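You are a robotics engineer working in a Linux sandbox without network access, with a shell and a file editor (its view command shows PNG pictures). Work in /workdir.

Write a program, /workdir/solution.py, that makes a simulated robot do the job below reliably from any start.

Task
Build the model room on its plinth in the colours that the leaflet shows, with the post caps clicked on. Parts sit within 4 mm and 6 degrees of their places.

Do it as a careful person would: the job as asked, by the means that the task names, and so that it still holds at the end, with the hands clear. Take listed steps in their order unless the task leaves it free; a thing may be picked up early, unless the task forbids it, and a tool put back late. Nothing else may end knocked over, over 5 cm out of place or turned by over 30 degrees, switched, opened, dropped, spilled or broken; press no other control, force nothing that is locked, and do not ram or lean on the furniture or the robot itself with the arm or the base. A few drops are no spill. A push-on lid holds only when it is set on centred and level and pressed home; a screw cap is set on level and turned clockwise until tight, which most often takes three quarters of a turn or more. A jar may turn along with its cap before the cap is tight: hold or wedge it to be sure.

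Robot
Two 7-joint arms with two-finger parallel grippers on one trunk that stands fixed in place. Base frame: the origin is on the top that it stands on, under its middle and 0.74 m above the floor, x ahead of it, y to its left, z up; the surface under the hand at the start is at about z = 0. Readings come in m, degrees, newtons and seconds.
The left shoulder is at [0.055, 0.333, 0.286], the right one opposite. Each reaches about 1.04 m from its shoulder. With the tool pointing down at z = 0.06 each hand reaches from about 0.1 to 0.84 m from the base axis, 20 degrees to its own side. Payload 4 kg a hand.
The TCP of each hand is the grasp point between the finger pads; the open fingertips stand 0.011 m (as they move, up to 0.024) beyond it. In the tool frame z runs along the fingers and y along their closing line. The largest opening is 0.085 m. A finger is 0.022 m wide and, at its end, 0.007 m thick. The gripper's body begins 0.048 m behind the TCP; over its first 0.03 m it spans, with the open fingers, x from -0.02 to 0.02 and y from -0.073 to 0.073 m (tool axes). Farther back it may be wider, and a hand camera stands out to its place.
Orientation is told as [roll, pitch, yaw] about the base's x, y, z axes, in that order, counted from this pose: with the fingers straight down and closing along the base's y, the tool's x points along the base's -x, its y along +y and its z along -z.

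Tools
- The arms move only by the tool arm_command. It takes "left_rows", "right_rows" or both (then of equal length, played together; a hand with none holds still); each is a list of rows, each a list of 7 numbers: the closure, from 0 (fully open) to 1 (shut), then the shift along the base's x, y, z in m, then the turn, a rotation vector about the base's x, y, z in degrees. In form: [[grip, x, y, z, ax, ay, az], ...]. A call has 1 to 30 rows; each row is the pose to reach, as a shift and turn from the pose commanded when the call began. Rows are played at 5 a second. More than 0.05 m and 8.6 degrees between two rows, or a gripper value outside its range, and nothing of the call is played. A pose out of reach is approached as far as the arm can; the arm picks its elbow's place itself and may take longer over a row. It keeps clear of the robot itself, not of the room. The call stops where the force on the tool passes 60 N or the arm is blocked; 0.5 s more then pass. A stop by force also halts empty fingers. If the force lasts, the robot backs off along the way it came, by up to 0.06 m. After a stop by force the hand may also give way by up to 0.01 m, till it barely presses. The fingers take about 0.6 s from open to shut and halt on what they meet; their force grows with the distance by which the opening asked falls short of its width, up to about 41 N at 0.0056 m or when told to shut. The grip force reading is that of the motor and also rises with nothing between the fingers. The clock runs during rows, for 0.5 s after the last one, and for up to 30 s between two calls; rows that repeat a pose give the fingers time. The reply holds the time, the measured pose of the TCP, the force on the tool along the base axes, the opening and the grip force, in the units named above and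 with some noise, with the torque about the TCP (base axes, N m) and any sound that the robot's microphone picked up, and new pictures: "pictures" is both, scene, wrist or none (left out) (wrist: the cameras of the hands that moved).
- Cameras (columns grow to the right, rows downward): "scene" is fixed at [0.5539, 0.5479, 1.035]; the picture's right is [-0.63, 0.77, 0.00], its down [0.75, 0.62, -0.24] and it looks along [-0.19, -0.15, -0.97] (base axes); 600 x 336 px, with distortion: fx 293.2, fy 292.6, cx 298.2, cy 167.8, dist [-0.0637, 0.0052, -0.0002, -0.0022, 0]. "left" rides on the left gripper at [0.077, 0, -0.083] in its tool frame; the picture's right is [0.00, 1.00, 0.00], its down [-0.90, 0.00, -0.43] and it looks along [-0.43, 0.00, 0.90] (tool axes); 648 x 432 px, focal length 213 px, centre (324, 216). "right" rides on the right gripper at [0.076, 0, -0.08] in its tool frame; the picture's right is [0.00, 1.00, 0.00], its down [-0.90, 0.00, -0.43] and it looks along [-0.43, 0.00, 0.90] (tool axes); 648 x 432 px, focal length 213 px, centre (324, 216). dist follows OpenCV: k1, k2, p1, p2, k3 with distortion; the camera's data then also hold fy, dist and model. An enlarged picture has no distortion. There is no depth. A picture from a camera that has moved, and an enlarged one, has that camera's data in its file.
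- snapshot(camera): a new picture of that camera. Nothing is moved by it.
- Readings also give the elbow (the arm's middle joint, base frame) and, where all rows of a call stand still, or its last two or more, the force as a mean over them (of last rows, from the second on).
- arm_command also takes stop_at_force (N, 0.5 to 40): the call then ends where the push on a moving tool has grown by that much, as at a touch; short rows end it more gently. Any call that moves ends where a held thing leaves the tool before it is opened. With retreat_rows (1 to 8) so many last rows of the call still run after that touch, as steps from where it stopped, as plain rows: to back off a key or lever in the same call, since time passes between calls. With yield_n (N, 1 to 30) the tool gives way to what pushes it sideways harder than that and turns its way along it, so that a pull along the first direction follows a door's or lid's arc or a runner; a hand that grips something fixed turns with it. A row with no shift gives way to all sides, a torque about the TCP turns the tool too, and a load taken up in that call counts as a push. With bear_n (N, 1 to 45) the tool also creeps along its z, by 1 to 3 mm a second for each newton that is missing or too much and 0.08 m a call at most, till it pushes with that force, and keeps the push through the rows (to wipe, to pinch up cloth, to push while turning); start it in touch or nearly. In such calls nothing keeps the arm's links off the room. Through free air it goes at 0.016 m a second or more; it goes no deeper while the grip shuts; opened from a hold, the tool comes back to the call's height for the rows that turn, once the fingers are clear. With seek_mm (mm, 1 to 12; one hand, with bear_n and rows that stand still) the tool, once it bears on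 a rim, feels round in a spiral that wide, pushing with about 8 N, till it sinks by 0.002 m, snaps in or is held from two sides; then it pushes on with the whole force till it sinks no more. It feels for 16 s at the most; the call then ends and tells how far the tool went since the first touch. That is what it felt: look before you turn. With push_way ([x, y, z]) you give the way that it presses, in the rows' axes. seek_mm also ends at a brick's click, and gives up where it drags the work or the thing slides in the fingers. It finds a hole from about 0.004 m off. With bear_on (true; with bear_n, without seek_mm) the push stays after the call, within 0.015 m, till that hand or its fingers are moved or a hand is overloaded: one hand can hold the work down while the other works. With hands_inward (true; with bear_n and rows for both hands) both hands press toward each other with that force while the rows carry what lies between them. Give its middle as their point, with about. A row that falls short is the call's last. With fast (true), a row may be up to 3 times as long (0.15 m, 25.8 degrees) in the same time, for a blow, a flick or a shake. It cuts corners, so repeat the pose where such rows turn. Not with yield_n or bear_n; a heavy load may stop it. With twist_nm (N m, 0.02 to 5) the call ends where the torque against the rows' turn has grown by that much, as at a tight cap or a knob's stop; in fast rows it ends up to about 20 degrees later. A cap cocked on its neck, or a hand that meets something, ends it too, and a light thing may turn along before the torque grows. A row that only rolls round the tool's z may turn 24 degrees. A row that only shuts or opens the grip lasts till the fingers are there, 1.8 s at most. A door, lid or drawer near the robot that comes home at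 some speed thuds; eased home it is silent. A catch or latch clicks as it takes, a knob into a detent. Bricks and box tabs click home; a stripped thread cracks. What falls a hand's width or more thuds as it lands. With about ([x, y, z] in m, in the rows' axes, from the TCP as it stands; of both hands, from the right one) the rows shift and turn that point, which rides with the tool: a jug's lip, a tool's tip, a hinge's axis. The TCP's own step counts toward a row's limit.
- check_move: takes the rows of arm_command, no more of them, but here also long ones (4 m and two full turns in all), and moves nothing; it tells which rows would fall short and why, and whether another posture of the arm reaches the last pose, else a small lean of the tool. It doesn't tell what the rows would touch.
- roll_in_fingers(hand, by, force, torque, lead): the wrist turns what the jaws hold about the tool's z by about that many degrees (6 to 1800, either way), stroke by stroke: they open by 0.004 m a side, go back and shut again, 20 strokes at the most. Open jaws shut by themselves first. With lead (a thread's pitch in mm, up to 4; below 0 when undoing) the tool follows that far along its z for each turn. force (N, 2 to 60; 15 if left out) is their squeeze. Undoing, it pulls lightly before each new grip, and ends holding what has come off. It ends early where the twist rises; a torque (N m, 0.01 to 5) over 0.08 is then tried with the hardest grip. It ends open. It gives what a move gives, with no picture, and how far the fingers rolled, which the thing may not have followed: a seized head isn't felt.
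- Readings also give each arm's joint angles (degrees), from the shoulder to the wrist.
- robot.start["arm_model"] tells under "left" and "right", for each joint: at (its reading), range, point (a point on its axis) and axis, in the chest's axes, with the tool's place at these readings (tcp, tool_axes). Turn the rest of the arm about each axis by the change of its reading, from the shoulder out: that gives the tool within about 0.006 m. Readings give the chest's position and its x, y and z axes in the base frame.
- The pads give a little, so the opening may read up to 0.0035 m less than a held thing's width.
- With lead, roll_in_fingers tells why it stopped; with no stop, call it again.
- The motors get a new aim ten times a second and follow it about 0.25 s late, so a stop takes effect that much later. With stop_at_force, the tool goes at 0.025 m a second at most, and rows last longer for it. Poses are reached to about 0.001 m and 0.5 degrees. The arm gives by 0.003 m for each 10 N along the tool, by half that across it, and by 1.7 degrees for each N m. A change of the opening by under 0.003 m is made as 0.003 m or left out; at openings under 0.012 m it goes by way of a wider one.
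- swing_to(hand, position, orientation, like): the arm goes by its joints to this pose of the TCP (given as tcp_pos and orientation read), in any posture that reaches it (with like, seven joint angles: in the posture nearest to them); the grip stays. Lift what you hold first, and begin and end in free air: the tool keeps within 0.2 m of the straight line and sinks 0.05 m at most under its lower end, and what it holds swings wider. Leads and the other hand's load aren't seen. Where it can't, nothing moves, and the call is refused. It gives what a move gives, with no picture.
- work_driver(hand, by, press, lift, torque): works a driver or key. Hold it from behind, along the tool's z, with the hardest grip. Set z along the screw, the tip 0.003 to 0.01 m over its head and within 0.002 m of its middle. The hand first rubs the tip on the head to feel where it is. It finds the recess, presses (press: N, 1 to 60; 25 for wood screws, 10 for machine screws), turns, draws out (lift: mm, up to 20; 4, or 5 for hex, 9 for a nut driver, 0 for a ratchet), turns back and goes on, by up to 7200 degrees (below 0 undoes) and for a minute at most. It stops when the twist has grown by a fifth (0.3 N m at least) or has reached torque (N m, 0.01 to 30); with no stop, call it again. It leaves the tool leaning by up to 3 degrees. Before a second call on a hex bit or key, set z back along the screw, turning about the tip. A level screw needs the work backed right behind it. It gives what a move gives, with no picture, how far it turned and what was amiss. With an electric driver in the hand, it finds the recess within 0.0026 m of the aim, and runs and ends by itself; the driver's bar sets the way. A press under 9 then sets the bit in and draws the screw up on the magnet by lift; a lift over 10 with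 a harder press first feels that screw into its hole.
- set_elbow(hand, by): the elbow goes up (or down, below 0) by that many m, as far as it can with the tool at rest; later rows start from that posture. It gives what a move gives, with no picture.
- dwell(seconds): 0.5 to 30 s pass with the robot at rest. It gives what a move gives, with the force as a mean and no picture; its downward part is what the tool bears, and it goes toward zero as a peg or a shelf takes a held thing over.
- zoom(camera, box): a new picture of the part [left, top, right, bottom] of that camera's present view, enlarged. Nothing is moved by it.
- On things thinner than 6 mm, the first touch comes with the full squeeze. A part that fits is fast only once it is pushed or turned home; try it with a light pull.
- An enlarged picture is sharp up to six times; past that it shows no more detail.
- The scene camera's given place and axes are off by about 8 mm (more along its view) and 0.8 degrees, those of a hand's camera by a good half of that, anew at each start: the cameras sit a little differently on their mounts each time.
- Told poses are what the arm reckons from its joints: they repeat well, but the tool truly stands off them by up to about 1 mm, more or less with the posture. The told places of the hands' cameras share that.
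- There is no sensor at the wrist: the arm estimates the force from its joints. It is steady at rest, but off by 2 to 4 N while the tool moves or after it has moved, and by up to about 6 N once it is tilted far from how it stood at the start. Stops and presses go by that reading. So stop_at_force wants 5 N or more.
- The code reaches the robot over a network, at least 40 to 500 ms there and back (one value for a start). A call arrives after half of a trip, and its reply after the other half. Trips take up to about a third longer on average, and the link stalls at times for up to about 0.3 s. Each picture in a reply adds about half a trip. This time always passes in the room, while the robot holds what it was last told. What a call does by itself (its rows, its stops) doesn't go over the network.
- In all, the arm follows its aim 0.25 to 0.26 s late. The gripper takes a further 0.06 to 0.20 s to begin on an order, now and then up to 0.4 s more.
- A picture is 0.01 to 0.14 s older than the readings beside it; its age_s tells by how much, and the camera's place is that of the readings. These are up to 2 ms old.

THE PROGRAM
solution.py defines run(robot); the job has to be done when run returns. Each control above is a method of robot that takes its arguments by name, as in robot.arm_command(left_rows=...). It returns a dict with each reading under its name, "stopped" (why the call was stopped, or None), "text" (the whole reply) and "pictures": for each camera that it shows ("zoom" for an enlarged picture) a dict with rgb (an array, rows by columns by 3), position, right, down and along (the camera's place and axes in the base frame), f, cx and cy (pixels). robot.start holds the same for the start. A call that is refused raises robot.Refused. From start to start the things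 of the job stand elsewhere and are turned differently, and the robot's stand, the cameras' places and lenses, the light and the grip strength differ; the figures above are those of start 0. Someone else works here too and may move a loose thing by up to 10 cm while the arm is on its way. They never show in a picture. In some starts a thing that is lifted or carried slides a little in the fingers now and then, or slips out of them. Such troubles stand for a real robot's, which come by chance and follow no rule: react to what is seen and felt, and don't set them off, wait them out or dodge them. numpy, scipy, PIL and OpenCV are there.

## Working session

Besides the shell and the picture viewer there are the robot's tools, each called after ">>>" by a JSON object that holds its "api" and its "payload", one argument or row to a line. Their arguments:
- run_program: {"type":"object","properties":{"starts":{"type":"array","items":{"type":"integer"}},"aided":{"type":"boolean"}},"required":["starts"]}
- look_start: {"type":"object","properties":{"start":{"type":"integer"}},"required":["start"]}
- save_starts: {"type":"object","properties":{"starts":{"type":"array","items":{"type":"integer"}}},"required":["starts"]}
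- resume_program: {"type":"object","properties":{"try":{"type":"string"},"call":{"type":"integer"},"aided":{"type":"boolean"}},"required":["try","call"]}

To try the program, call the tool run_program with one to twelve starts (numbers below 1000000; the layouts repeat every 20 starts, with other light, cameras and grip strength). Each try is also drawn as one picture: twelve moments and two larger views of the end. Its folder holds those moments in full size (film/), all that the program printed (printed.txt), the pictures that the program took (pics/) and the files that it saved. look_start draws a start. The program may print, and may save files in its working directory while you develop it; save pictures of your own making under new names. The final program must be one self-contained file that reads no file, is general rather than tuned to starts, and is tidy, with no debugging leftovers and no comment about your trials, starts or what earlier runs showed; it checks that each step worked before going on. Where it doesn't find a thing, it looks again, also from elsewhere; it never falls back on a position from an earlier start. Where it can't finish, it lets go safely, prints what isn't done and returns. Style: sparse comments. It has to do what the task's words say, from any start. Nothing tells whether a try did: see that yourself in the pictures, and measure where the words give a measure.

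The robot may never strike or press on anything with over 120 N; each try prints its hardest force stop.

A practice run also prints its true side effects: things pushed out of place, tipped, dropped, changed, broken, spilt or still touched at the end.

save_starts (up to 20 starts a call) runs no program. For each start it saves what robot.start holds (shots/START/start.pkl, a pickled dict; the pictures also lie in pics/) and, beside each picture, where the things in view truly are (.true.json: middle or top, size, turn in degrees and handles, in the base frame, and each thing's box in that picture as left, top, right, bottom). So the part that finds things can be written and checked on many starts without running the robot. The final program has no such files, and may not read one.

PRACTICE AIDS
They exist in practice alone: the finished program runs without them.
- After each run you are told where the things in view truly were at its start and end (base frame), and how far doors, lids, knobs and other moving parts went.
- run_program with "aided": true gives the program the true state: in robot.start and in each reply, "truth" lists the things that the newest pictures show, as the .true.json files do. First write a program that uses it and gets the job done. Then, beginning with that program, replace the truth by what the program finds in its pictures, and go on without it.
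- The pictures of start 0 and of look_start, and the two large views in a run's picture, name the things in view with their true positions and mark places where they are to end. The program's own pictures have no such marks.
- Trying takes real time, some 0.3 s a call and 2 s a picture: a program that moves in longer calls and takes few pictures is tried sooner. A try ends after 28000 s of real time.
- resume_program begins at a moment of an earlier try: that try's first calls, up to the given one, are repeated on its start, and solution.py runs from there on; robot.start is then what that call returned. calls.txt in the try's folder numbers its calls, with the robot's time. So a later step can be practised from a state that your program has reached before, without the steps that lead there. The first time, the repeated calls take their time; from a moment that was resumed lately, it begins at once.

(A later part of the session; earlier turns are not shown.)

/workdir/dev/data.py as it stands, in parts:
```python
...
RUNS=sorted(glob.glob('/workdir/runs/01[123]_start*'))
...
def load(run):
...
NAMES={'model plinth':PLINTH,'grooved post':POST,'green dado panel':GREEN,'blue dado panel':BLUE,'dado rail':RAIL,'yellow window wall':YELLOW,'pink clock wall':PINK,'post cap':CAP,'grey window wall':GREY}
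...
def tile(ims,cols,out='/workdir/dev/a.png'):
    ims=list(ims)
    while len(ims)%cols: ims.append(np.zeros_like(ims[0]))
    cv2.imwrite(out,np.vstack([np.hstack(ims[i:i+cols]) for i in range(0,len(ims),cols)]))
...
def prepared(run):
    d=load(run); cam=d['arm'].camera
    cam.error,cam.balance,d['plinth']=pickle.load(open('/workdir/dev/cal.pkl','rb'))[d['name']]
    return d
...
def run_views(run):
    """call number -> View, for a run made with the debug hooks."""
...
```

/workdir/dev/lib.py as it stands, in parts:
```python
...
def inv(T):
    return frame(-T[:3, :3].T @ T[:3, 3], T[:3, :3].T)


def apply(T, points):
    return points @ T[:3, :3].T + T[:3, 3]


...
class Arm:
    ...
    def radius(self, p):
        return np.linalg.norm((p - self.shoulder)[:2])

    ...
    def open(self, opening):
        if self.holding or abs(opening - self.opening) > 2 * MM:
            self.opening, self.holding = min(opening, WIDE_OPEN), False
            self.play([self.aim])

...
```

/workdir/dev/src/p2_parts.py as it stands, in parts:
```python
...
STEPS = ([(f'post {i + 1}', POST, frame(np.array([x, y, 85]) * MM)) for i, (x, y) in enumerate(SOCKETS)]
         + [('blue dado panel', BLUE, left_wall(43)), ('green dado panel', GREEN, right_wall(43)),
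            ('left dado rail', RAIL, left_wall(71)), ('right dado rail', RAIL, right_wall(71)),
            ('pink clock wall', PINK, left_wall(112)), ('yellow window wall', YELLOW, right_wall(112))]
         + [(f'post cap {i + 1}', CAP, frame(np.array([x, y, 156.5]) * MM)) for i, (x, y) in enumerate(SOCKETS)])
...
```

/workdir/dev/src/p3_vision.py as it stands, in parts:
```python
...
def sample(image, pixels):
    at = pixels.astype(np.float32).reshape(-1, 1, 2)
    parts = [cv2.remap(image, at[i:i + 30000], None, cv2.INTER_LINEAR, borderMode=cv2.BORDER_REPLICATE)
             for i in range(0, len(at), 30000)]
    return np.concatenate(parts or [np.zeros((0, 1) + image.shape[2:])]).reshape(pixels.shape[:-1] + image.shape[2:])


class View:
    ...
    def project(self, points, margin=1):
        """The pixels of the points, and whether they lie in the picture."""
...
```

```bash
cd /workdir && cat dev/src/p7_build.py; cat dev/debug.py; cat dev/build.py dev/lg.sh
```

```text
# ---------------------------------------------------------------- building

ASIDES = [frame(np.array([x, y, 0]) * MM, turn(Z, yaw)) for x, y, yaw in (
    (0, 0, 0), (0, 0, 0), (0, 0.8, 0), (0, -0.8, 0), (0.8, 0, 0), (-0.8, 0, 0), (0, 0, 0.6), (0, 0, -0.6))]


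def posts_of(target):
    """The names of the posts that a part at this place of the plinth goes between or onto."""
    return [name for name, shape, T in STEPS if shape is POST and np.linalg.norm((T - target)[:2, 3]) < 0.08]


def entry_height(shape, target):
    """How far over its seat a part first meets what it goes into."""
    if shape is POST:
        return TENON
    return POST_TOP + (shape is CAP) * PEG.size[2] + shape.size[2] / 2 - target[2, 3]


class Builder(Bench):
    def __init__(self, robot):
        super().__init__(robot)
        self.shunned, self.lost = [], None
        self.tops = {name: np.r_[T[:2, 3], POST_TOP] for name, shape, T in STEPS if shape is POST}

    def seat(self, shape, target):
        """Where a part ends and where it enters, with the posts standing as they were seen."""
        seat = self.plinth @ target
        entry = shifted(seat, entry_height(shape, target) * Z)
        if shape is not POST:
            tops = [apply(self.plinth, self.tops[name]) for name in posts_of(target)]
            entry[:2, 3] = np.mean(tops, 0)[:2]
            if shape is CAP:
                seat[:2, 3] = entry[:2, 3]
            else:
                entry[:3, :3] = turn(Z, (heading(tops[1] - tops[0]) - heading(seat[:3, 0]) + 90) % 180 - 90) @ seat[:3, :3]
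        return seat, entry

    def best_setting(self, shape, target, tool, width):
        """Cost, flip and height of release for putting a part in its place with the tool at this pose on it."""
        seat = self.seat(shape, target)[0]
        room, best = self.room().around(seat[:3, 3]), (np.inf, None, 0)
        for flip in shape.flips[::2 if shape is CAP else 1]:
            T = seat @ flip @ tool
            if T[2, 2] < -0.6 and abs(T[2, 1]) < 0.2:
                for early in (0, 0.008, 0.016, 0.024, 0.034) if shape.size[0] > 0.1 else (0,):
                    if early / 0.02 < best[0]:
                        cost = room.strain(self.arm, shifted(T, early * Z), width + 8 * MM, rises=(0, 0.015, 0.04, 0.07))
                        best = min(best, (cost + early / 0.02, flip, early), key=lambda option: option[0])
        return best

    def locate(self, shape):
        """A loose part of this shape, freshly seen from close by; one that got lost on the way comes first."""
        for _ in range(3):
            tried = []
            places = [fit.pose[:3, 3] for fit in sorted(self.loose + self.leads, key=lambda fit: -fit.quality)
                      if fit.shape is shape or (fit.shape.colour == shape.colour and fit.quality < 0.7)]
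            if self.lost is not None:
                places, self.lost = [self.lost] + places, None
            for place in places:
                if len(tried) < 4 and all(np.linalg.norm((place - p)[:2]) > 0.06 for p in tried):
                    tried.append(place)
                    self.leads = [lead for lead in self.leads if np.linalg.norm((lead.pose[:3, 3] - place)[:2]) > 0.03]
                    self.inspect(place)
                    distance = {thing: np.linalg.norm((thing.pose[:3, 3] - place)[:2]) for thing in self.loose
                                if thing.shape is shape and thing.quality > 0.65}
                    near = [thing for thing in distance if distance[thing] < 0.08]
                    if near:
                        return max(near, key=lambda thing: thing.quality - 3 * distance[thing])
            self.sweep()
        raise Trouble(f'no {shape.colour} {shape.kind} was found')

    def pick(self, thing, pose, grip, opening):
        arm, shape = self.arm, thing.shape
        T = pose @ grip.tool
        way = approach(T)
        tips = apply(T, arm.skin(opening)[0])
        rise = ((apply(pose, shape.skin) @ way).max() - (tips @ way).min()) + 0.012
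        arm.opening = opening
        self.travel(shifted(T, rise * way))
        view = self.look(outline(shape, pose, 0.012))
        upright = np.abs(pose[2, :3]) > 0.7
        spread = leeway(np.where(upright, 0.5, 4), np.where(upright & (shape is not CAP), 3, 0.3))
        fit = Fit(shape, pose, [view], spread, self.screens(thing) + PLINTH.boxes.at(self.plinth), (6, 4) + FINE)
        if fit.count > 15 and (fit.quality < 0.4 or gap(fit.pose, pose)[0] > 5 * MM):
            raise Trouble(f'the {shape.kind} is not where it was')
        T = fit.pose @ grip.tool
        arm.reach(shifted(T, rise * way))
        self.shunned.append(T)
        if not arm.feel(T, 7) and gap(arm.pose, T)[0] > 2 * MM:
            arm.move(shifted(arm.aim, rise * way))
            raise Trouble(f'the fingers met something beside the {shape.kind}')
        if abs(arm.grip() - grip.width + 1 * MM) > 3 * MM:
            arm.open(opening)
            arm.move(shifted(arm.aim, rise * way))
            raise Trouble(f'the fingers did not close on the {shape.kind}')
        self.shunned.pop()
        self.loose.remove(thing)
        self.leads = [lead for lead in self.leads if gap(lead.pose, pose)[0] > 0.02]
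        self.held = shape, inv(arm.pose) @ fit.pose
        arm.move(shifted(arm.aim, 0.028 * Z), step=0.01)

    def measure_hold(self, views, height=None):
        """Finds how the part sits in the fingers now; it may have slid or swivelled. A touch tells its height."""
        shape, hold = self.held
        tool = self.arm.pose
        pose, closing = tool @ hold, np.abs(hold[1, :3]) > 0.7
        if height is not None:
            pose[2, 3] = height
        upright = np.abs(pose[2, :3]) > 0.7
        spread = leeway(np.where(closing, 1, np.where(upright, 5 if height is None else 0.3, 2.5)), np.where(closing, 5, 0.4))
        fits = []
        for slid, swivel in itertools.product((0, 5, 11) if height is None else (0,), (0, -6, 6, -14, 14)):
            start = shifted(turned(pose, turn(tool[:3, 1], swivel), self.arm.tip() - 0.008 * tool[:3, 2]), -slid * MM * Z)
            fits.append(Fit(shape, start, views, spread, self.structure(), (4,) + FINE))
        fit = max(fits, key=lambda fit: fit.match - np.dot(gap(fit.pose, pose), (6, 0.006)))
        self.held = shape, inv(tool) @ (fit.pose if fit.match > 0.3 else pose)
        return fit

    def measure_pegs(self, names, views, held=Boxes()):
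        """Finds the tops of the posts, which may lean in their sockets."""
        for name in names:
            guess = self.plinth @ frame(self.tops[name])
            fit = Fit(PEG, guess, views, leeway((2, 2, 0.1), 0.01), self.screens(name) + held, (4,) + FINE)
            if fit.score > 0.55 and fit.count > 20:
                self.tops[name] = apply(inv(self.plinth), fit.pose[:3, 3])

    def measure_all(self, target, detail, height=None):
        """Looks at the held part and its place together; False if the plinth is not where it was."""
        shape, hold = self.held
        whole = np.vstack([outline(shape, self.arm.pose @ hold, 0.014), outline(PLINTH, self.plinth, 0)])
        views = [self.look(whole), self.look(detail)]
        self.measure_hold(views, height)
        held = shape.boxes.at(self.arm.pose @ self.held[1]).grown(0.5 * MM)
        if not self.track_plinth(views, held=held):
            return False
        if shape is not POST:
            self.measure_pegs(posts_of(target), views, held)
        return True

    def tool_poses(self, target, flip):
        """The tool with the held part at its seat and at its entry."""
        return [T @ flip @ inv(self.held[1]) for T in self.seat(self.held[0], target)]

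    def line_up(self, target, flip):
        """Holds the part over its entry, going by pictures that show both."""
        arm, shape = self.arm, self.held[0]
        hover = (0.028 if shape is CAP else 0.02) * Z
        for _ in range(5):
            self.travel(shifted(self.tool_poses(target, flip)[1], hover))
            seen = [outline(shape, T, 0.014) for T in (arm.pose @ self.held[1], self.seat(shape, target)[1])]
            if not self.measure_all(target, np.vstack(seen)):
                self.find_plinth()
                continue
            goal = shifted(self.tool_poses(target, flip)[1], hover)
            if np.linalg.norm((goal - arm.pose)[:2, 3]) < 3 * MM and gap(goal, arm.pose)[1] < 2.5:
                return
        raise Trouble(f'the {shape.kind} could not be lined up')

    def plant(self, target, flip):
        """Stands the post beside its socket, where it can be measured best, and feels it in from there."""
        arm = self.arm
        entry = self.tool_poses(target, flip)[1]
        beside = shifted(entry, -4 * MM * unit(entry[:3, 0] * (1, 1, 0)))
        arm.reach(shifted(beside, 0.014 * Z))
        if not arm.touch(shifted(beside, -0.024 * Z)):
            return False
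        rim, foot = arm.pose[2, 3], self.plinth @ shifted(target, (DECK + 0.01 - target[2, 3]) * Z)
        if not self.measure_all(target, outline(CAP, foot, 0.012), target[2, 3] + TENON):
            return False
        entry = self.tool_poses(target, flip)[1]
        arm.move(shifted(arm.aim, 0.009 * Z), shifted(entry, 0.006 * Z), shifted(entry, 0.002 * Z), step=0.004)
        arm.seek()
        return rim - arm.pose[2, 3] > 0.009

    def slide_in(self, target, flip, early):
        """Lowers a panel or rail down the grooves; False if it catches."""
        seat, entry = self.tool_poses(target, flip)
        total = entry[2, 3] - seat[2, 3]
        depths = np.r_[-0.016, -0.011, 0.005, 0.011, 0.017, np.arange(0.032, total - early - 0.01, 0.02)]
        depths = np.r_[depths, total - (early or np.arange(0.006, -0.012, -0.004))]
        poses = [blend(entry, seat, np.clip(depth / total, 0, 1)) for depth in depths]
        poses = [shifted(T, (entry[2, 3] - depth - T[2, 3]) * Z) for T, depth in zip(poses, depths)]
        self.arm.reach(poses[0])
        self.arm.sink(poses[1:])
        return self.arm.pose[2, 3] - seat[2, 3] < early + 0.014

    def set_on(self, target, flip):
        """Lowers a cap onto its peg; False if it stands on top of the peg or meets nothing."""
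        seat, entry = self.tool_poses(target, flip)
        self.arm.reach(shifted(entry, 0.016 * Z))
        heights = np.r_[0.019, np.arange(0.008, -0.012, -0.003)]
        return not self.arm.sink([shifted(seat, height * Z) for height in heights])

    def let_go(self):
        arm = self.arm
        arm.open(arm.width + 9 * MM)
        self.held = None
        arm.move(shifted(arm.aim, 0.045 * approach(arm.aim)), step=0.015)

    def put(self, target):
        """Lowers the held part into its place and lets go; tells whether it was let go before it was home."""
        arm, shape = self.arm, self.held[0]
        for aside in ASIDES:
            cost, flip, early = self.best_setting(shape, target, inv(self.held[1]), arm.width)
            if cost == np.inf:
                raise Trouble(f'the hand has no room to put the {shape.kind} in')
            self.line_up(target, flip)
            flip = flip @ aside
            if self.plant(target, flip) if shape is POST else (
                    self.set_on(target, flip) if shape is CAP else self.slide_in(target, flip, early)):
                self.let_go()
                return early > 0
            arm.move(shifted(arm.aim, (self.tool_poses(target, flip)[1][2, 3] + 0.02 - arm.aim[2, 3]) * Z), step=0.008)
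        raise Trouble(f'the {shape.kind} would not go in')

    def survey(self):
        """Views of the model from three sides."""
        region = np.vstack([outline(PLINTH, shifted(self.plinth, z * Z), 0) for z in (0, 0.16)])
        views = self.circle(self.plinth[:3, 3], region)
        if not self.track_plinth(views):
            self.find_plinth()
            views = self.circle(self.plinth[:3, 3], None)
        return views

    def find_in_place(self, name, shape, target, views):
        """The part's pose on the plinth, if it is at its place or straight over it."""
        seat, screens = self.plinth @ target, self.screens(name) + PLINTH.boxes.at(self.plinth)
        if shape is CAP:
            heights = (0, 0.005)
        else:
            heights = (0, 0.008) if shape is POST else np.arange(0, 0.05, 0.008)
        fits = [Fit(shape, shifted(seat, h * Z), views, leeway((2, 2, 4), 3), screens, (5,) + FINE) for h in heights]
        fit = max(fits, key=lambda fit: fit.quality - 3 * gap(fit.pose, seat)[0])
        pose = inv(self.plinth) @ fit.pose
        off, tilt = np.linalg.norm((pose - target)[:2, 3]), angle(pose[:3, 2], Z)
        return pose if fit.quality > 0.55 and off < (5 if shape is CAP else 3) * MM and tilt < 12 else None

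    def press_home(self, shape, target, pose):
        """Pushes a part down with the shut fingers; tells how much too high it is then."""
        arm = self.arm
        home, top = (apply(self.plinth @ T, shape.size / 2 * Z) for T in (target, pose))
        room = self.room().around(home)
        options = [frame(home - fingertip(0) * R[:, 2], R) for pitch in (0, -12, 12)
                   for R in (tool_down(yaw, pitch) for yaw in range(0, 360, 15))]
        costs = [room.strain(arm, shifted(T, 3 * MM * Z), 0) + gap(T, arm.aim)[1] / 180 for T in options]
        if min(costs) == np.inf:
            raise Trouble(f'the hand has no room to press the {shape.kind} home')
        T = shifted(options[np.argmin(costs)], (top - home) * (1, 1, 0))
        arm.opening = 0.0
        self.travel(shifted(T, (top[2] - home[2] + 0.014) * Z))
        if not arm.touch(shifted(T, -0.007 * Z)):
            raise Trouble(f'the fingers did not meet the {shape.kind}')
        if shape is CAP and arm.tip()[2] - home[2] > 5 * MM:
            raise Trouble('the cap is not down on its peg')
        return arm.press(50 if shape is CAP else 12, home) - home[2]

    def fetch(self, shape, target):
        """Ends with a part in the hand, held so that it can be put in its place."""
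        thing = self.locate(shape)
        room = self.room(thing).around(thing.pose[:3, 3])
        plan = choose_grip(self.arm, room, shape, thing.pose,
                           lambda grip: self.best_setting(shape, target, grip.tool, grip.width)[0], self.shunned)
        if not plan:
            raise Trouble('no grip')
        self.pick(thing, *plan[1:])

    def do(self, name, shape, target):
        if not self.held:
            self.fetch(shape, target)
        early = self.put(target)
        self.lost = apply(self.plinth, target[:3, 3])
        views = self.survey()
        pose = self.find_in_place(name, shape, target, views)
        if pose is None:
            raise Trouble(f'the {shape.kind} is not in its place')
        if shape is CAP or (shape is not POST and (early or pose[2, 3] - target[2, 3] > 1.5 * MM)):
            if self.press_home(shape, target, pose) > 2.5 * MM:
                raise Trouble(f'the {shape.kind} does not go home')
        self.built[name], self.lost = (shape, target), None
        if shape is not CAP:
            self.measure_pegs([post for post in self.tops if post in self.built], views)

    def recover(self):
        """After a trouble: notes where a dropped part may be, and lifts the hand clear."""
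        arm = self.arm
        if not arm.holding:
            if self.held:
                self.lost, self.held = arm.pose[:3, 3], None
            arm.open(arm.width + 9 * MM)
        arm.move(shifted(arm.aim, max(0.03, LOOKOUT - arm.aim[2, 3]) * Z), step=0.02)

    def build(self):
        for step in STEPS:
            for attempt in range(6):
                try:
                    if attempt:
                        self.recover()
                    self.do(*step)
                    break
                except Trouble as trouble:
                    print(f'{step[0]}: {trouble}')
            else:
                return


def run(robot):
    job = Builder(robot)
    job.set_up()
    job.build()
    job.park(job.arm)
import time as _time, traceback as _tb, pickle as _pk
_log, _moves = open('log.txt', 'w'), open('moves.txt', 'w')
_S = dict(n=0, truth=[], job=None, depth=0)
_NAMES = {'model plinth': PLINTH, 'grooved post': POST, 'green dado panel': GREEN, 'blue dado panel': BLUE, 'dado rail': RAIL,
          'yellow window wall': YELLOW, 'pink clock wall': PINK, 'post cap': CAP, 'grey window wall': GREY}
def _say(*a):
    print(f"[{_S['n']}]" + ' ' * _S['depth'], *a, file=_log, flush=True)
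def _v(p, k=1e3, d=1):
    return '(' + ','.join(f'{x * k:.{d}f}' for x in np.ravel(p)) + ')'
def _true(shape, p):
    ts = [t for t in _S['truth'] if _NAMES.get(t['name']) is shape]
    if not ts: return ''
    off = np.array([0, 0, .005 if shape is POST else -.011 if shape is PLINTH else 0])
    t = min(ts, key=lambda t: np.linalg.norm(t['centre'] + off - p))
    return f" true{_v(t['centre'] + off, d=0)}y{t['yaw']:.0f}t{t['tilt']}"
def _fit(f):
    return (f"{f.shape.kind[:4]}/{f.shape.colour[:3]} q{f.quality:.2f} s{f.score:.2f} n{f.count} {_v(f.pose[:3, 3])}"
            f"y{heading(f.pose[:3, 0]):.1f}t{angle(f.pose[:3, 2], Z):.1f}" + _true(f.shape, f.pose[:3, 3]))
def _short(t):
    t = str(t or '')
    return 'TOUCH' if 'as much as was asked' in t else t.split('): ')[-1][:70]
_call = Link.call
def _logged_call(self, tool, **k):
    _S['n'] += 1
    r = _call(self, tool, **k)
    if r.get('truth'): _S['truth'] = r['truth']
    if 'left_tcp_pos' in r:
        side = 'right' if 'right_rows' in k or k.get('hand') == 'right' else 'left'
        extra = {a: b for a, b in k.items() if not a.endswith('rows') and a not in ('pictures', 'push_way')}
        line = (tool[:3], side[0], ' '.join(f'{a[:4]}={b}' for a, b in extra.items()), _v(r[side + '_tcp_pos']), 'F', _v(r[side + '_wrist_force'], 1), 'w', r[side + '_grip_width'],
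                _short(r['stopped']), r.get('heard') or '')
        print(f"[{_S['n']}]", *line, file=_moves, flush=True)
        if r.get('heard') or (r['stopped'] and _short(r['stopped']) != 'TOUCH'):
            _say(' >', *line)
    return r
Link.call = _logged_call
def _wrap(cls, name, before=None, after=None):
    old = getattr(cls, name)
    def new(self, *a, **k):
        if before: _say(name, before(self, *a, **k))
        _S['depth'] += 1
        try:
            r = old(self, *a, **k)
        except Trouble as e:
            if not getattr(e, 'told', 0): _say('!!', name, repr(e)); e.told = 1
            raise
        finally:
            _S['depth'] -= 1
        if after: _say(name, '->', after(self, r, *a, **k))
        return r
    setattr(cls, name, new)
_init = View.__init__
def _view_init(self, *a, **k):
    _init(self, *a, **k); self.n = _S['n']
View.__init__ = _view_init
def _draw(tag, views, fits, screens=None):
    for v in views:
        im = v.rgb[..., ::-1].copy()
        for sh, pose in fits:
            _, _, px, _, _, ends = visible_edges(sh, pose, v, screens or Boxes())
            for p, e in zip(px, ends):
                cv2.circle(im, tuple(int(x * 16) for x in p), 14, (0, 0, 255) if e else (255, 128, 0), -1, cv2.LINE_AA, 4)
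        cv2.imwrite(f'o{v.n:04d}_{tag}.jpg', im)
def _after_inspect(self, views, place):
    _draw('insp', views, [(t.shape, t.pose) for t in self.loose])
    return ''.join('\n       ' + _fit(t) for t in self.loose if np.linalg.norm((t.pose[:3, 3] - place)[:2]) < .09)
def _after_hold(self, fit, views, height=None):
    _draw('hold', views, [(fit.shape, fit.pose), (PLINTH, self.plinth)])
    return _fit(fit) + ' hold' + _v(self.held[1][:3, 3]) + _v(rotvec(self.held[1][:3, :3] @ DOWN), 1)
_look = Bench.look
_meta = []
def _logged_look(self, points=None, arm=None):
    v = _look(self, points, arm); arm = arm or self.arm
    _meta.append(dict(n=_S['n'], side=arm.side, tool=arm.pose, width=arm.width, truth=_S['truth'], error=arm.camera.error.copy(), balance=arm.camera.balance,
                      plinth=self.plinth, built=list(self.built), held=self.held and (PARTS.index(self.held[0]), self.held[1])))
    return v
Bench.look = _logged_look
def _after_find(s, pose, name, shape, target, views):
    _draw('chk', views, [(shape, s.plinth @ (target if pose is None else pose))])
    return ('NONE' if pose is None else 'off' + _v((pose - target)[:3, 3]) + f't{angle(pose[:3, 2], Z):.1f}') + ' seat' + _v((s.plinth @ target)[:3, 3]) + _true(shape, (s.plinth @ target)[:3, 3])
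def _held_true(s):
    return _true(s.held[0], (s.arm.pose @ s.held[1])[:3, 3]) if s.held else ''
_wrap(Bench, 'set_up', None, lambda s, r: f"{s.arm.side} plinth{_v(s.plinth[:3, 3])}y{heading(s.plinth[:3, 0]):.1f}{_true(PLINTH, s.plinth[:3, 3])} cam{_v(twist(s.arm.camera.error)[:3])}{_v(twist(s.arm.camera.error)[3:], 57.3, 2)}")
_wrap(Bench, 'sweep', None, lambda s, r, *a: ' '.join(f"{f.shape.kind[:4]}/{f.shape.colour[:2]}{f.quality:.2f}{_v(f.pose[:2, 3], d=0)}" for f in s.leads))
_wrap(Bench, 'inspect', None, _after_inspect)
_wrap(Bench, 'find_plinth', lambda s: '', lambda s, r: _v(s.plinth[:3, 3]) + _true(PLINTH, s.plinth[:3, 3]))
_wrap(Builder, 'pick', lambda s, t, pose, g, o: f"{_fit(t)} grip{_v(g.tool[:3, 3], d=0)} pitch{angle(g.tool[:3, 2], -Z):.0f} cost{g.cost:.1f} open{o * 1e3:.0f}", lambda s, r, *a: f'w{s.arm.width}')
_wrap(Builder, 'measure_hold', None, _after_hold)
_wrap(Builder, 'measure_pegs', None, lambda s, r, names, *a: ' '.join(_v(s.tops[n][:2]) for n in names))
for _n in ('plant', 'slide_in', 'set_on'):
    _wrap(Builder, _n, None, lambda s, r, target, flip, *a: f'{r} tcp{_v(s.arm.pose[:3, 3])} seat{_v(s.tool_poses(target, flip)[0][:3, 3])} {a}' + _held_true(s))
_wrap(Builder, 'find_in_place', None, _after_find)
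_wrap(Builder, 'press_home', None, lambda s, r, sh, target, pose: f'{r * 1e3:.1f} clicks{s.link.clicks}' + _true(sh, (s.plinth @ target)[:3, 3]))
_wrap(Builder, 'do', lambda s, name, *a: f"=========== {name} t={s.link.now['time']:.0f} cpu={_time.process_time():.0f}")
_run = run
def run(robot):
    _S['truth'] = robot.start.get('truth') or []
    try:
        _run(robot)
    except Exception:
        _say(_tb.format_exc()[-1500:]); print('failed')
    _pk.dump(_meta, open('meta.pkl', 'wb'))
import sys,glob
src=''.join(open(f).read() for f in sorted(glob.glob('/workdir/dev/src/p*.py')))
open('/workdir/dev/lib.py','w').write(src)
for a in sys.argv[1:]: src+='\n\n'+open(f'/workdir/dev/{a}.py').read()
open('/workdir/solution.py','w').write(src)
compile(src,'solution.py','exec'); print(len(src.split('\n')),'lines')
#!/bin/bash
# lg.sh RUN from to : compact log
f=runs/$1/log.txt
awk -F'[][]' -v a=${2:-0} -v b=${3:-99999} '{if ($0 ~ /^\[[0-9]+\]/) n=$2; if (n>=a && n<=b) print}' $f | grep -v "arm_com . {} " | sed -e 's/{"left joints.*//' -e 's/stopped in row [0-9]* (left hand): the force on the tool changed/TOUCH/' | cut -c1-${4:-200}
```

```bash
cd /workdir; cat dev/data.py; cat dev/t10.py; cat dev/exp_base.py; cat dev/ed.py; ls runs
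```

```text
import sys,glob,pickle,json,time
sys.path.insert(0,'/workdir/dev')
from lib import *
import lib
RUNS=sorted(glob.glob('/workdir/runs/01[123]_start*'))
class FakeRobot:
    pass
def readpic(f):
    p=json.load(open(f[:-4]+'.json')); p['rgb']=cv2.imread(f)[...,::-1].copy(); return p
def load(run):
    m=pickle.load(open(run+'/meta.pkl','rb'))
    st=m['start']; st['pictures']={k:readpic(f'{run}/pics/000_{k}.png') for k in ('left','right','scene')}
    r=FakeRobot(); r.start=st; link=Link(r); arms={s:Arm(link,s) for s in ('left','right')}
    fs=sorted(glob.glob(run+'/pics/*.png'))[3:]
    views=[]; truth={}
    for s,f in zip(m['shots'],fs):
        a=arms[s['side']]; p=dict(s['pic']); p['rgb']=cv2.imread(f)[...,::-1].copy()
        v=View(p,a.camera,(finger_boxes(s['width'])+palm_boxes(s['width'])).at(s['tool'])); v.tag=s['tag']; v.tool=s['tool']; views.append(v)
        for t in s['truth'] or []:
            if 'centre' in t: truth[(t['name'],tuple(np.round(np.array(t['centre'])/.01)))]=t
    tr=[]
    for t in truth.values():
        if not any(u['name']==t['name'] and np.linalg.norm(np.subtract(u['centre'],t['centre']))<.006 for u in tr): tr.append(t)
    return dict(start=st,arms=arms,arm=a,views=views,truth=tr,name=run.split('start')[-1])
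NAMES={'model plinth':PLINTH,'grooved post':POST,'green dado panel':GREEN,'blue dado panel':BLUE,'dado rail':RAIL,'yellow window wall':YELLOW,'pink clock wall':PINK,'post cap':CAP,'grey window wall':GREY}
def true_pose(t):
    c=np.array(t['centre'],float); sh=NAMES[t['name']]
    if sh is PLINTH: c[2]-=.011
    if sh is POST: c[2]+=.005
    R=turn(Z,t['yaw'])
    if sh is RAIL and t['tilt']>80: R=R@turn(X,90)
    return frame(c,R)
def draw(view,items,screens=None,scale=1,im=None):
    im=cv2.resize(view.rgb[...,::-1],None,fx=scale,fy=scale,interpolation=cv2.INTER_CUBIC) if im is None else im
    for sh,pose in items:
        _,_,px,_,_,ends=visible_edges(sh,pose,view,screens or Boxes())
        for p,e in zip(px,ends):
            cv2.circle(im,tuple(int(v) for v in ((p+.5)*scale-.5)*16),12,(0,0,255) if e else (255,128,0),-1,cv2.LINE_AA,4)
    return im
def tile(ims,cols,out='/workdir/dev/a.png'):
    ims=list(ims)
    while len(ims)%cols: ims.append(np.zeros_like(ims[0]))
    cv2.imwrite(out,np.vstack([np.hstack(ims[i:i+cols]) for i in range(0,len(ims),cols)]))
def scatter(sets,xr,yr,xs,ys,W=700,H=480):
    im=np.full((H,W,3),255,np.uint8)
    fx=lambda x:((x-xr[0])/(xr[1]-xr[0])*W); fy=lambda y:(H-(y-yr[0])/(yr[1]-yr[0])*H)
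    for x in np.arange(xr[0],xr[1],xs): cv2.line(im,(int(fx(x)),0),(int(fx(x)),H),(220,220,220)); cv2.putText(im,f'{x:g}',(int(fx(x))+2,H-3),0,.4,(0,0,0))
    for y in np.arange(yr[0],yr[1],ys): cv2.line(im,(0,int(fy(y))),(W,int(fy(y))),(220,220,220)); cv2.putText(im,f'{y:.2g}',(2,int(fy(y))-2),0,.4,(0,0,0))
    for x,y,c in sets:
        u,v=fx(x).astype(int),fy(y).astype(int); k=(u>=0)&(u<W)&(v>=0)&(v<H); im[v[k],u[k]]=c
    return im
def prepared(run):
    d=load(run); cam=d['arm'].camera
    cam.error,cam.balance,d['plinth']=pickle.load(open('/workdir/dev/cal.pkl','rb'))[d['name']]
    return d
def err(sh,pose,d):
    ts=[t for t in d['truth'] if NAMES.get(t['name']) is sh]
    if not ts: return 999,0,None
    t=min(ts,key=lambda t:np.linalg.norm(true_pose(t)[:3,3]-pose[:3,3])); T=true_pose(t)
    a=min(gap(pose@F,T)[1] for F in sh.flips) if (t['tilt']<2 or t['tilt']==90) and sh is not CAP else abs(angle(pose[:3,2],Z)-t['tilt'])
    return gap(pose,T)[0]*1e3,a,t
def run_views(run):
    """call number -> View, for a run made with the debug hooks."""
    d = f'/workdir/runs/{run}'
    meta = pickle.load(open(d + '/meta.pkl', 'rb'))
    fs = sorted((f for f in glob.glob(d + '/pics/*.png') if '/000_' not in f), key=lambda f: int(f.split('/')[-1].split('_')[0]))
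    out = {}
    for m, f in zip(meta, fs):
        p = readpic(f); cam = Camera(p); cam.error, cam.balance = m['error'], m['balance']
        v = View(p, cam, (finger_boxes(m['width']) + palm_boxes(m['width'])).at(m['tool'])); v.m = m; out[m['n']] = v
    return out
from data import *
ims = []
for name in ('200', '201', '205', '215', '216', '218'):
    d = prepared([r for r in RUNS if r.endswith('start' + name)][0]); arm = d['arm']; P = d['plinth']
    views = [v for v in d['views'] if v.tag == 'wide']
    ticks = np.arange(-0.3, 0.3, 0.003)
    cells = np.stack(np.meshgrid(ticks, ticks, [0.0], indexing='ij'), -1).reshape(-1, 3) + P[:3, 3]
    screens = PLINTH.boxes.at(P) + sum((NAMES[t['name']].boxes.at(true_pose(t)) for t in d['truth'] if t['name'] in NAMES), Boxes())
    s = share_seen(views, 'table', cells, screens).reshape(len(ticks), -1)
    tr = share_seen(views, 'tray', cells, screens).reshape(len(ticks), -1)
    im = cv2.resize((np.dstack([tr * 0, s, np.maximum(s, tr)]) * 255).astype(np.uint8), None, fx=2, fy=2)
    px = lambda p: (int((p[1] - P[1, 3] + .3) / .0015), int((p[0] - P[0, 3] + .3) / .0015))
    cv2.circle(im, px(arm.shoulder), int(.255 / .0015), (255, 0, 0)); cv2.circle(im, px(arm.shoulder), 30, (255, 0, 0))
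    for _, sh, T in STEPS[:5]: cv2.circle(im, px(apply(P, T[:3, 3])), 4, (255, 255, 255), -1)
    for t in d['truth']:
        if t['name'] in NAMES and t['name'] != 'model plinth': cv2.circle(im, px(t['centre']), 3, (255, 0, 255), -1)
    cv2.putText(im, name, (5, 20), 0, .7, (255, 255, 255), 2)
    ims.append(im); print(name, len(views), [round(arm.radius(apply(P, T[:3, 3])), 3) for _, sh, T in STEPS[:5]])
tile(ims, 3)
import numpy as np
LOG = open('log.txt', 'w')
def say(*a): print(*a, file=LOG, flush=True)
def tr(r, name, p):
    ts = [t for t in r.get('truth', []) if t['name'] == name]
    if not ts: return name + ' none'
    t = min(ts, key=lambda t: np.linalg.norm(np.array(t['centre'])[:2] - np.array(p)[:2]))
    return f"{name[-6:]} {np.round(np.array(t['centre']) * 1e3).astype(int).tolist()} y{t['yaw']:.0f} t{t['tilt']}"
def st(r):
    return (f"t{r['time']:.1f} tcp{np.round(np.array(r['left_tcp_pos']) * 1e3, 1).tolist()} o{r['left_orientation']} F{r['left_wrist_force']} T{r['left_wrist_torque']} w{r['left_grip_width']} stop={r['stopped']}")
def extra(r):
    return {a: b for a, b in r.items() if not a.startswith(('left', 'right', 'chest')) and a not in ('time', 'text', 'pictures', 'truth', 'stopped')}
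def go(robot, g, d, n=1, **k):
    k.setdefault('pictures', 'none')
    d = np.array(d, float) * 1e-3
    return robot.arm_command(left_rows=[[g, *map(float, d * (i + 1) / n), 0, 0, 0] for i in range(n)], **k)
def sub(name, a, b):
    import glob
    path = name if '/' in name else glob.glob(f'/workdir/dev/src/{name}*.py')[0]
    s = open(path).read(); assert s.count(a) == 1, (path, a[:60], s.count(a)); open(path, 'w').write(s.replace(a, b))
def between(name, a, b, new):
    import glob
    path = name if '/' in name else glob.glob(f'/workdir/dev/src/{name}*.py')[0]
    s = open(path).read(); assert s.count(a) == 1, (path, a[:60], s.count(a)); i = s.index(a); j = s.index(b, i + 1) if b else len(s)
    open(path, 'w').write(s[:i] + new + s[j:])
002_start1
003_start2
004_start1
004_start10
004_start109
004_start11
004_start13
004_start14
004_start16
004_start18
004_start25
004_start4
004_start6
004_start7
005_start4
006_start4
007_start4
008_start23
008_start24
008_start27
008_start28
008_start29
008_start32
008_start42
008_start45
009_start23
010_start24
010_start27
010_start28
010_start29
010_start32
010_start42
010_start45
011_start1
012_start200
012_start202
012_start205
012_start206
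012_start208
012_start209
012_start210
012_start211
012_start212
012_start213
012_start214
012_start215
013_start201
013_start216
013_start218
013_start219
014_start4
015_start4
016_start4
017_start4
018_start4
```

```bash
cd /workdir && ls runs/018_start4 | head -30; ls runs/018_start4/film; python3 - <<'E'
import json,glob
for s in range(20):
    f=f'shots/{s}/pics/000_scene.true.json'
    try: t=json.load(open(f))
    except Exception as e:
        print(glob.glob(f'shots/{s}/*'),glob.glob(f'shots/{s}/pics/*')); break
    if s==0: print(type(t), str(t)[:600])
E
```

```text
calls.txt
film
film.png
log.txt
meta.pkl
moves.txt
o0027_insp.jpg
o0029_insp.jpg
o0031_insp.jpg
o0040_hold.jpg
o0041_hold.jpg
o0045_hold.jpg
o0046_hold.jpg
o0052_chk.jpg
o0054_chk.jpg
o0056_chk.jpg
o0058_insp.jpg
o0060_insp.jpg
o0063_insp.jpg
o0072_hold.jpg
o0073_hold.jpg
o0077_hold.jpg
o0078_hold.jpg
o0084_chk.jpg
o0086_chk.jpg
o0088_chk.jpg
o0090_insp.jpg
o0092_insp.jpg
o0094_insp.jpg
o0099_insp.jpg
00_0s.png
01_29s.png
02_81s.png
03_118s.png
04_183s.png
05_233s.png
06_335s.png
07_426s.png
08_590s.png
09_729s.png
10_950s.png
11_1022s.png
<class 'dict'> {'time_s': 0.0, 'things': [{'name': 'model plinth', 'centre': [0.314, 0.338, 0.011], 'size': [0.19, 0.19, 0.022], 'yaw': -12.0, 'tilt': 0, 'foot_top_z': [0.0, 0.022], 'box': [259, 113, 333, 184]}, {'name': 'grooved post', 'centre': [0.33, 0.536, 0.085], 'size': [0.022, 0.022, 0.152], 'yaw': 90.0, 'tilt': 0, 'foot_top_z': [0.009, 0.161], 'box': [333, 172, 348, 189]}, {'name': 'grooved post', 'centre': [0.33, 0.59, 0.085], 'size': [0.022, 0.022, 0.152], 'yaw': 90.0, 'tilt': 0, 'foot_top_z': [0.009, 0.161], 'box': [345, 183, 362, 198]}, {'name': 'grooved post', 'centre': [0.33, 0.644, 0.085], 'si
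```

View /workdir/start0/pics/000_scene.png

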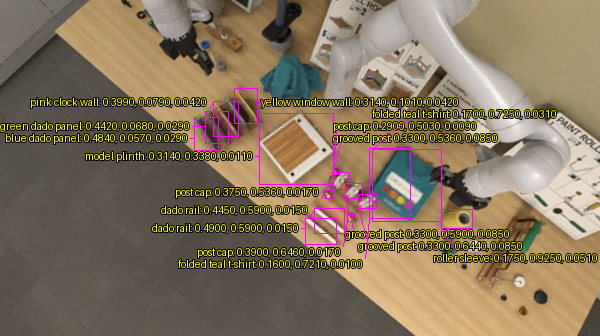

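View /workdir/runs/018_start4/film.png

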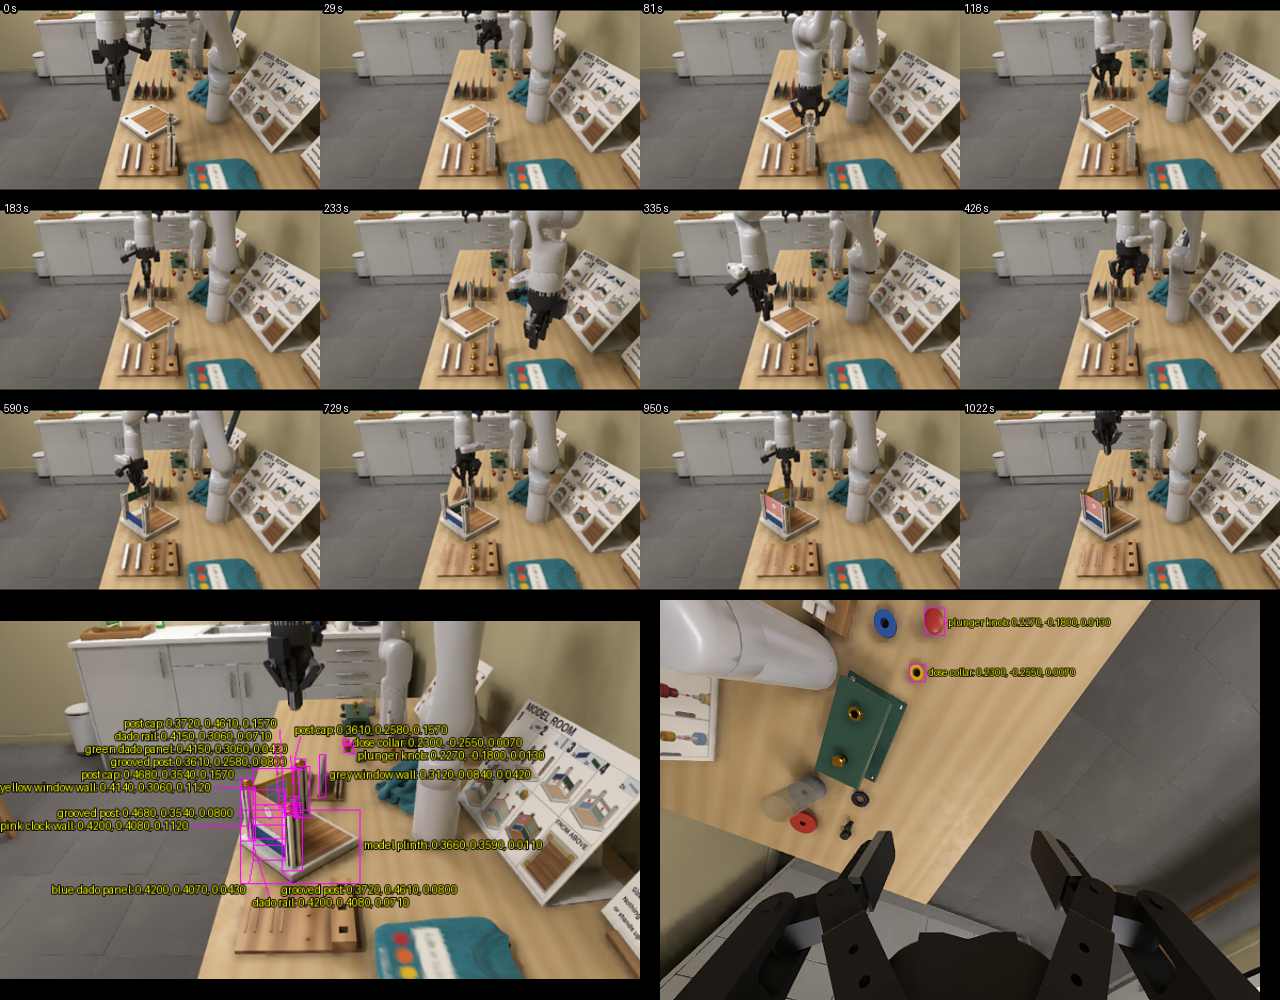

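```bash
cd /workdir && python3 - <<'E'
import sys; sys.path.insert(0,'dev')
from data import *
for r in sorted(RUNS,key=lambda r:int(r.split('start')[-1])%20):
    d=prepared(r); a=d['arm']; P=d['plinth']
    odd=[f"{t['name'][-4:]}({t['centre'][0]:.3f},{t['centre'][1]:.3f},{t['centre'][2]:.3f})y{t['yaw']:.0f}t{t['tilt']}r{a.radius(np.array(t['centre'])):.2f}" for t in d['truth'] if t['name'] in NAMES and t['name']!='model plinth' and (t['tilt']>0 or (t['name']=='post cap' and t['centre'][2]<.012) or (t['name']=='dado rail' and t['centre'][2]<.012))]
    rs=[a.radius(np.array(t['centre'])) for t in d['truth'] if t['name'] in NAMES]
    print(int(d['name'])%20,a.side[0],f'P({P[0,3]:.2f},{P[1,3]:.2f}) r{a.radius(P[:3,3]):.2f} parts r {min(rs):.2f}-{max(rs):.2f}',' '.join(odd))
E
```

```text
0 l P(0.31,0.34) r0.25 parts r 0.25-0.50  cap(0.290,0.503,0.009)y-59t0r0.29
1 l P(0.25,0.41) r0.20 parts r 0.12-0.33  cap(0.096,0.072,0.013)y15t32r0.26
1 l P(0.25,0.41) r0.20 parts r 0.12-0.33  cap(0.096,0.072,0.013)y15t32r0.26
2 l P(0.37,0.35) r0.31 parts r 0.30-0.53 rail(0.485,0.570,0.006)y81t90r0.49  cap(0.458,0.684,0.009)y87t0r0.53
5 l P(0.31,0.33) r0.25 parts r 0.25-0.46 
6 l P(0.32,0.36) r0.26 parts r 0.26-0.47 
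8 l P(0.34,0.36) r0.29 parts r 0.29-0.46  cap(0.335,0.684,0.009)y-44t0r0.45
9 l P(0.33,0.33) r0.27 parts r 0.27-0.53  cap(0.331,0.716,0.009)y-48t0r0.47  cap(0.389,0.741,0.009)y-179t0r0.53
10 r P(0.39,-0.34) r0.33 parts r 0.33-0.55 
11 l P(0.40,0.33) r0.34 parts r 0.29-0.46 rail(0.478,0.523,0.006)y-94t90r0.46  cap(0.237,0.554,0.011)y82t17r0.29
12 l P(0.33,0.38) r0.27 parts r 0.26-0.44  cap(0.237,0.570,0.009)y110t0r0.30
13 l P(0.34,0.34) r0.28 parts r 0.28-0.54 rail(0.395,0.497,0.007)y180t0r0.37 rail(0.479,0.673,0.006)y85t90r0.54  cap(0.473,0.567,0.009)y137t0r0.48
14 l P(0.40,0.37) r0.34 parts r 0.27-0.46  cap(0.240,0.526,0.013)y-97t26r0.27
15 l P(0.26,0.35) r0.20 parts r 0.20-0.46  cap(0.271,0.497,0.009)y93t0r0.27
16 l P(0.29,0.36) r0.23 parts r 0.23-0.51 rail(0.480,0.616,0.006)y97t90r0.51  cap(0.366,0.479,0.010)y9t144r0.34  cap(0.470,0.506,0.013)y4t27r0.45
18 l P(0.23,0.38) r0.18 parts r 0.18-0.50 rail(0.439,0.496,0.007)y3t0r0.41 rail(0.426,0.675,0.014)y-148t11r0.50  cap(0.236,0.517,0.009)y-178t0r0.26  cap(0.473,0.536,0.012)y-2t22r0.46
19 l P(0.32,0.35) r0.26 parts r 0.26-0.53 rail(0.467,0.673,0.014)y77t6r0.53  cap(0.240,0.546,0.009)y117t0r0.28
```

```bash
cd /workdir/dev && cat > t11.py <<'E'
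from data import *
V=run_views('018_start4')
out=[]
for name,shape,T in STEPS[3:5]+STEPS[7:9]:
    best=[]
    for n,v in V.items():
        if name in v.m['built'] and len(v.m['built'])>=9:
            P=v.m['plinth']@T
            e=apply(inv(P),v.eye); 
            best.append((abs(e[1])/np.linalg.norm(e)*v.f[0]/np.linalg.norm(e)*v.project(P[:3,3])[1],n,np.sign(e[1])))
    for s in (1,-1):
        c=[b for b in best if b[2]==s]
        if not c: out.append(np.zeros((240,420,3),np.uint8)); continue
        _,n,_=max(c); v=V[n]; P=v.m['plinth']@T
        xs,zs=np.meshgrid(np.linspace(-.07,.07,420),np.linspace(.04,-.04,240))
        px,_=v.project(apply(P,np.stack([xs,0*xs+.003*s,zs],-1)))
        out.append(sample(v.rgb,px)[...,::-1].astype(np.uint8).copy())
tile(out,2)
E
python3 t11.py
```

```text
(no output)
```

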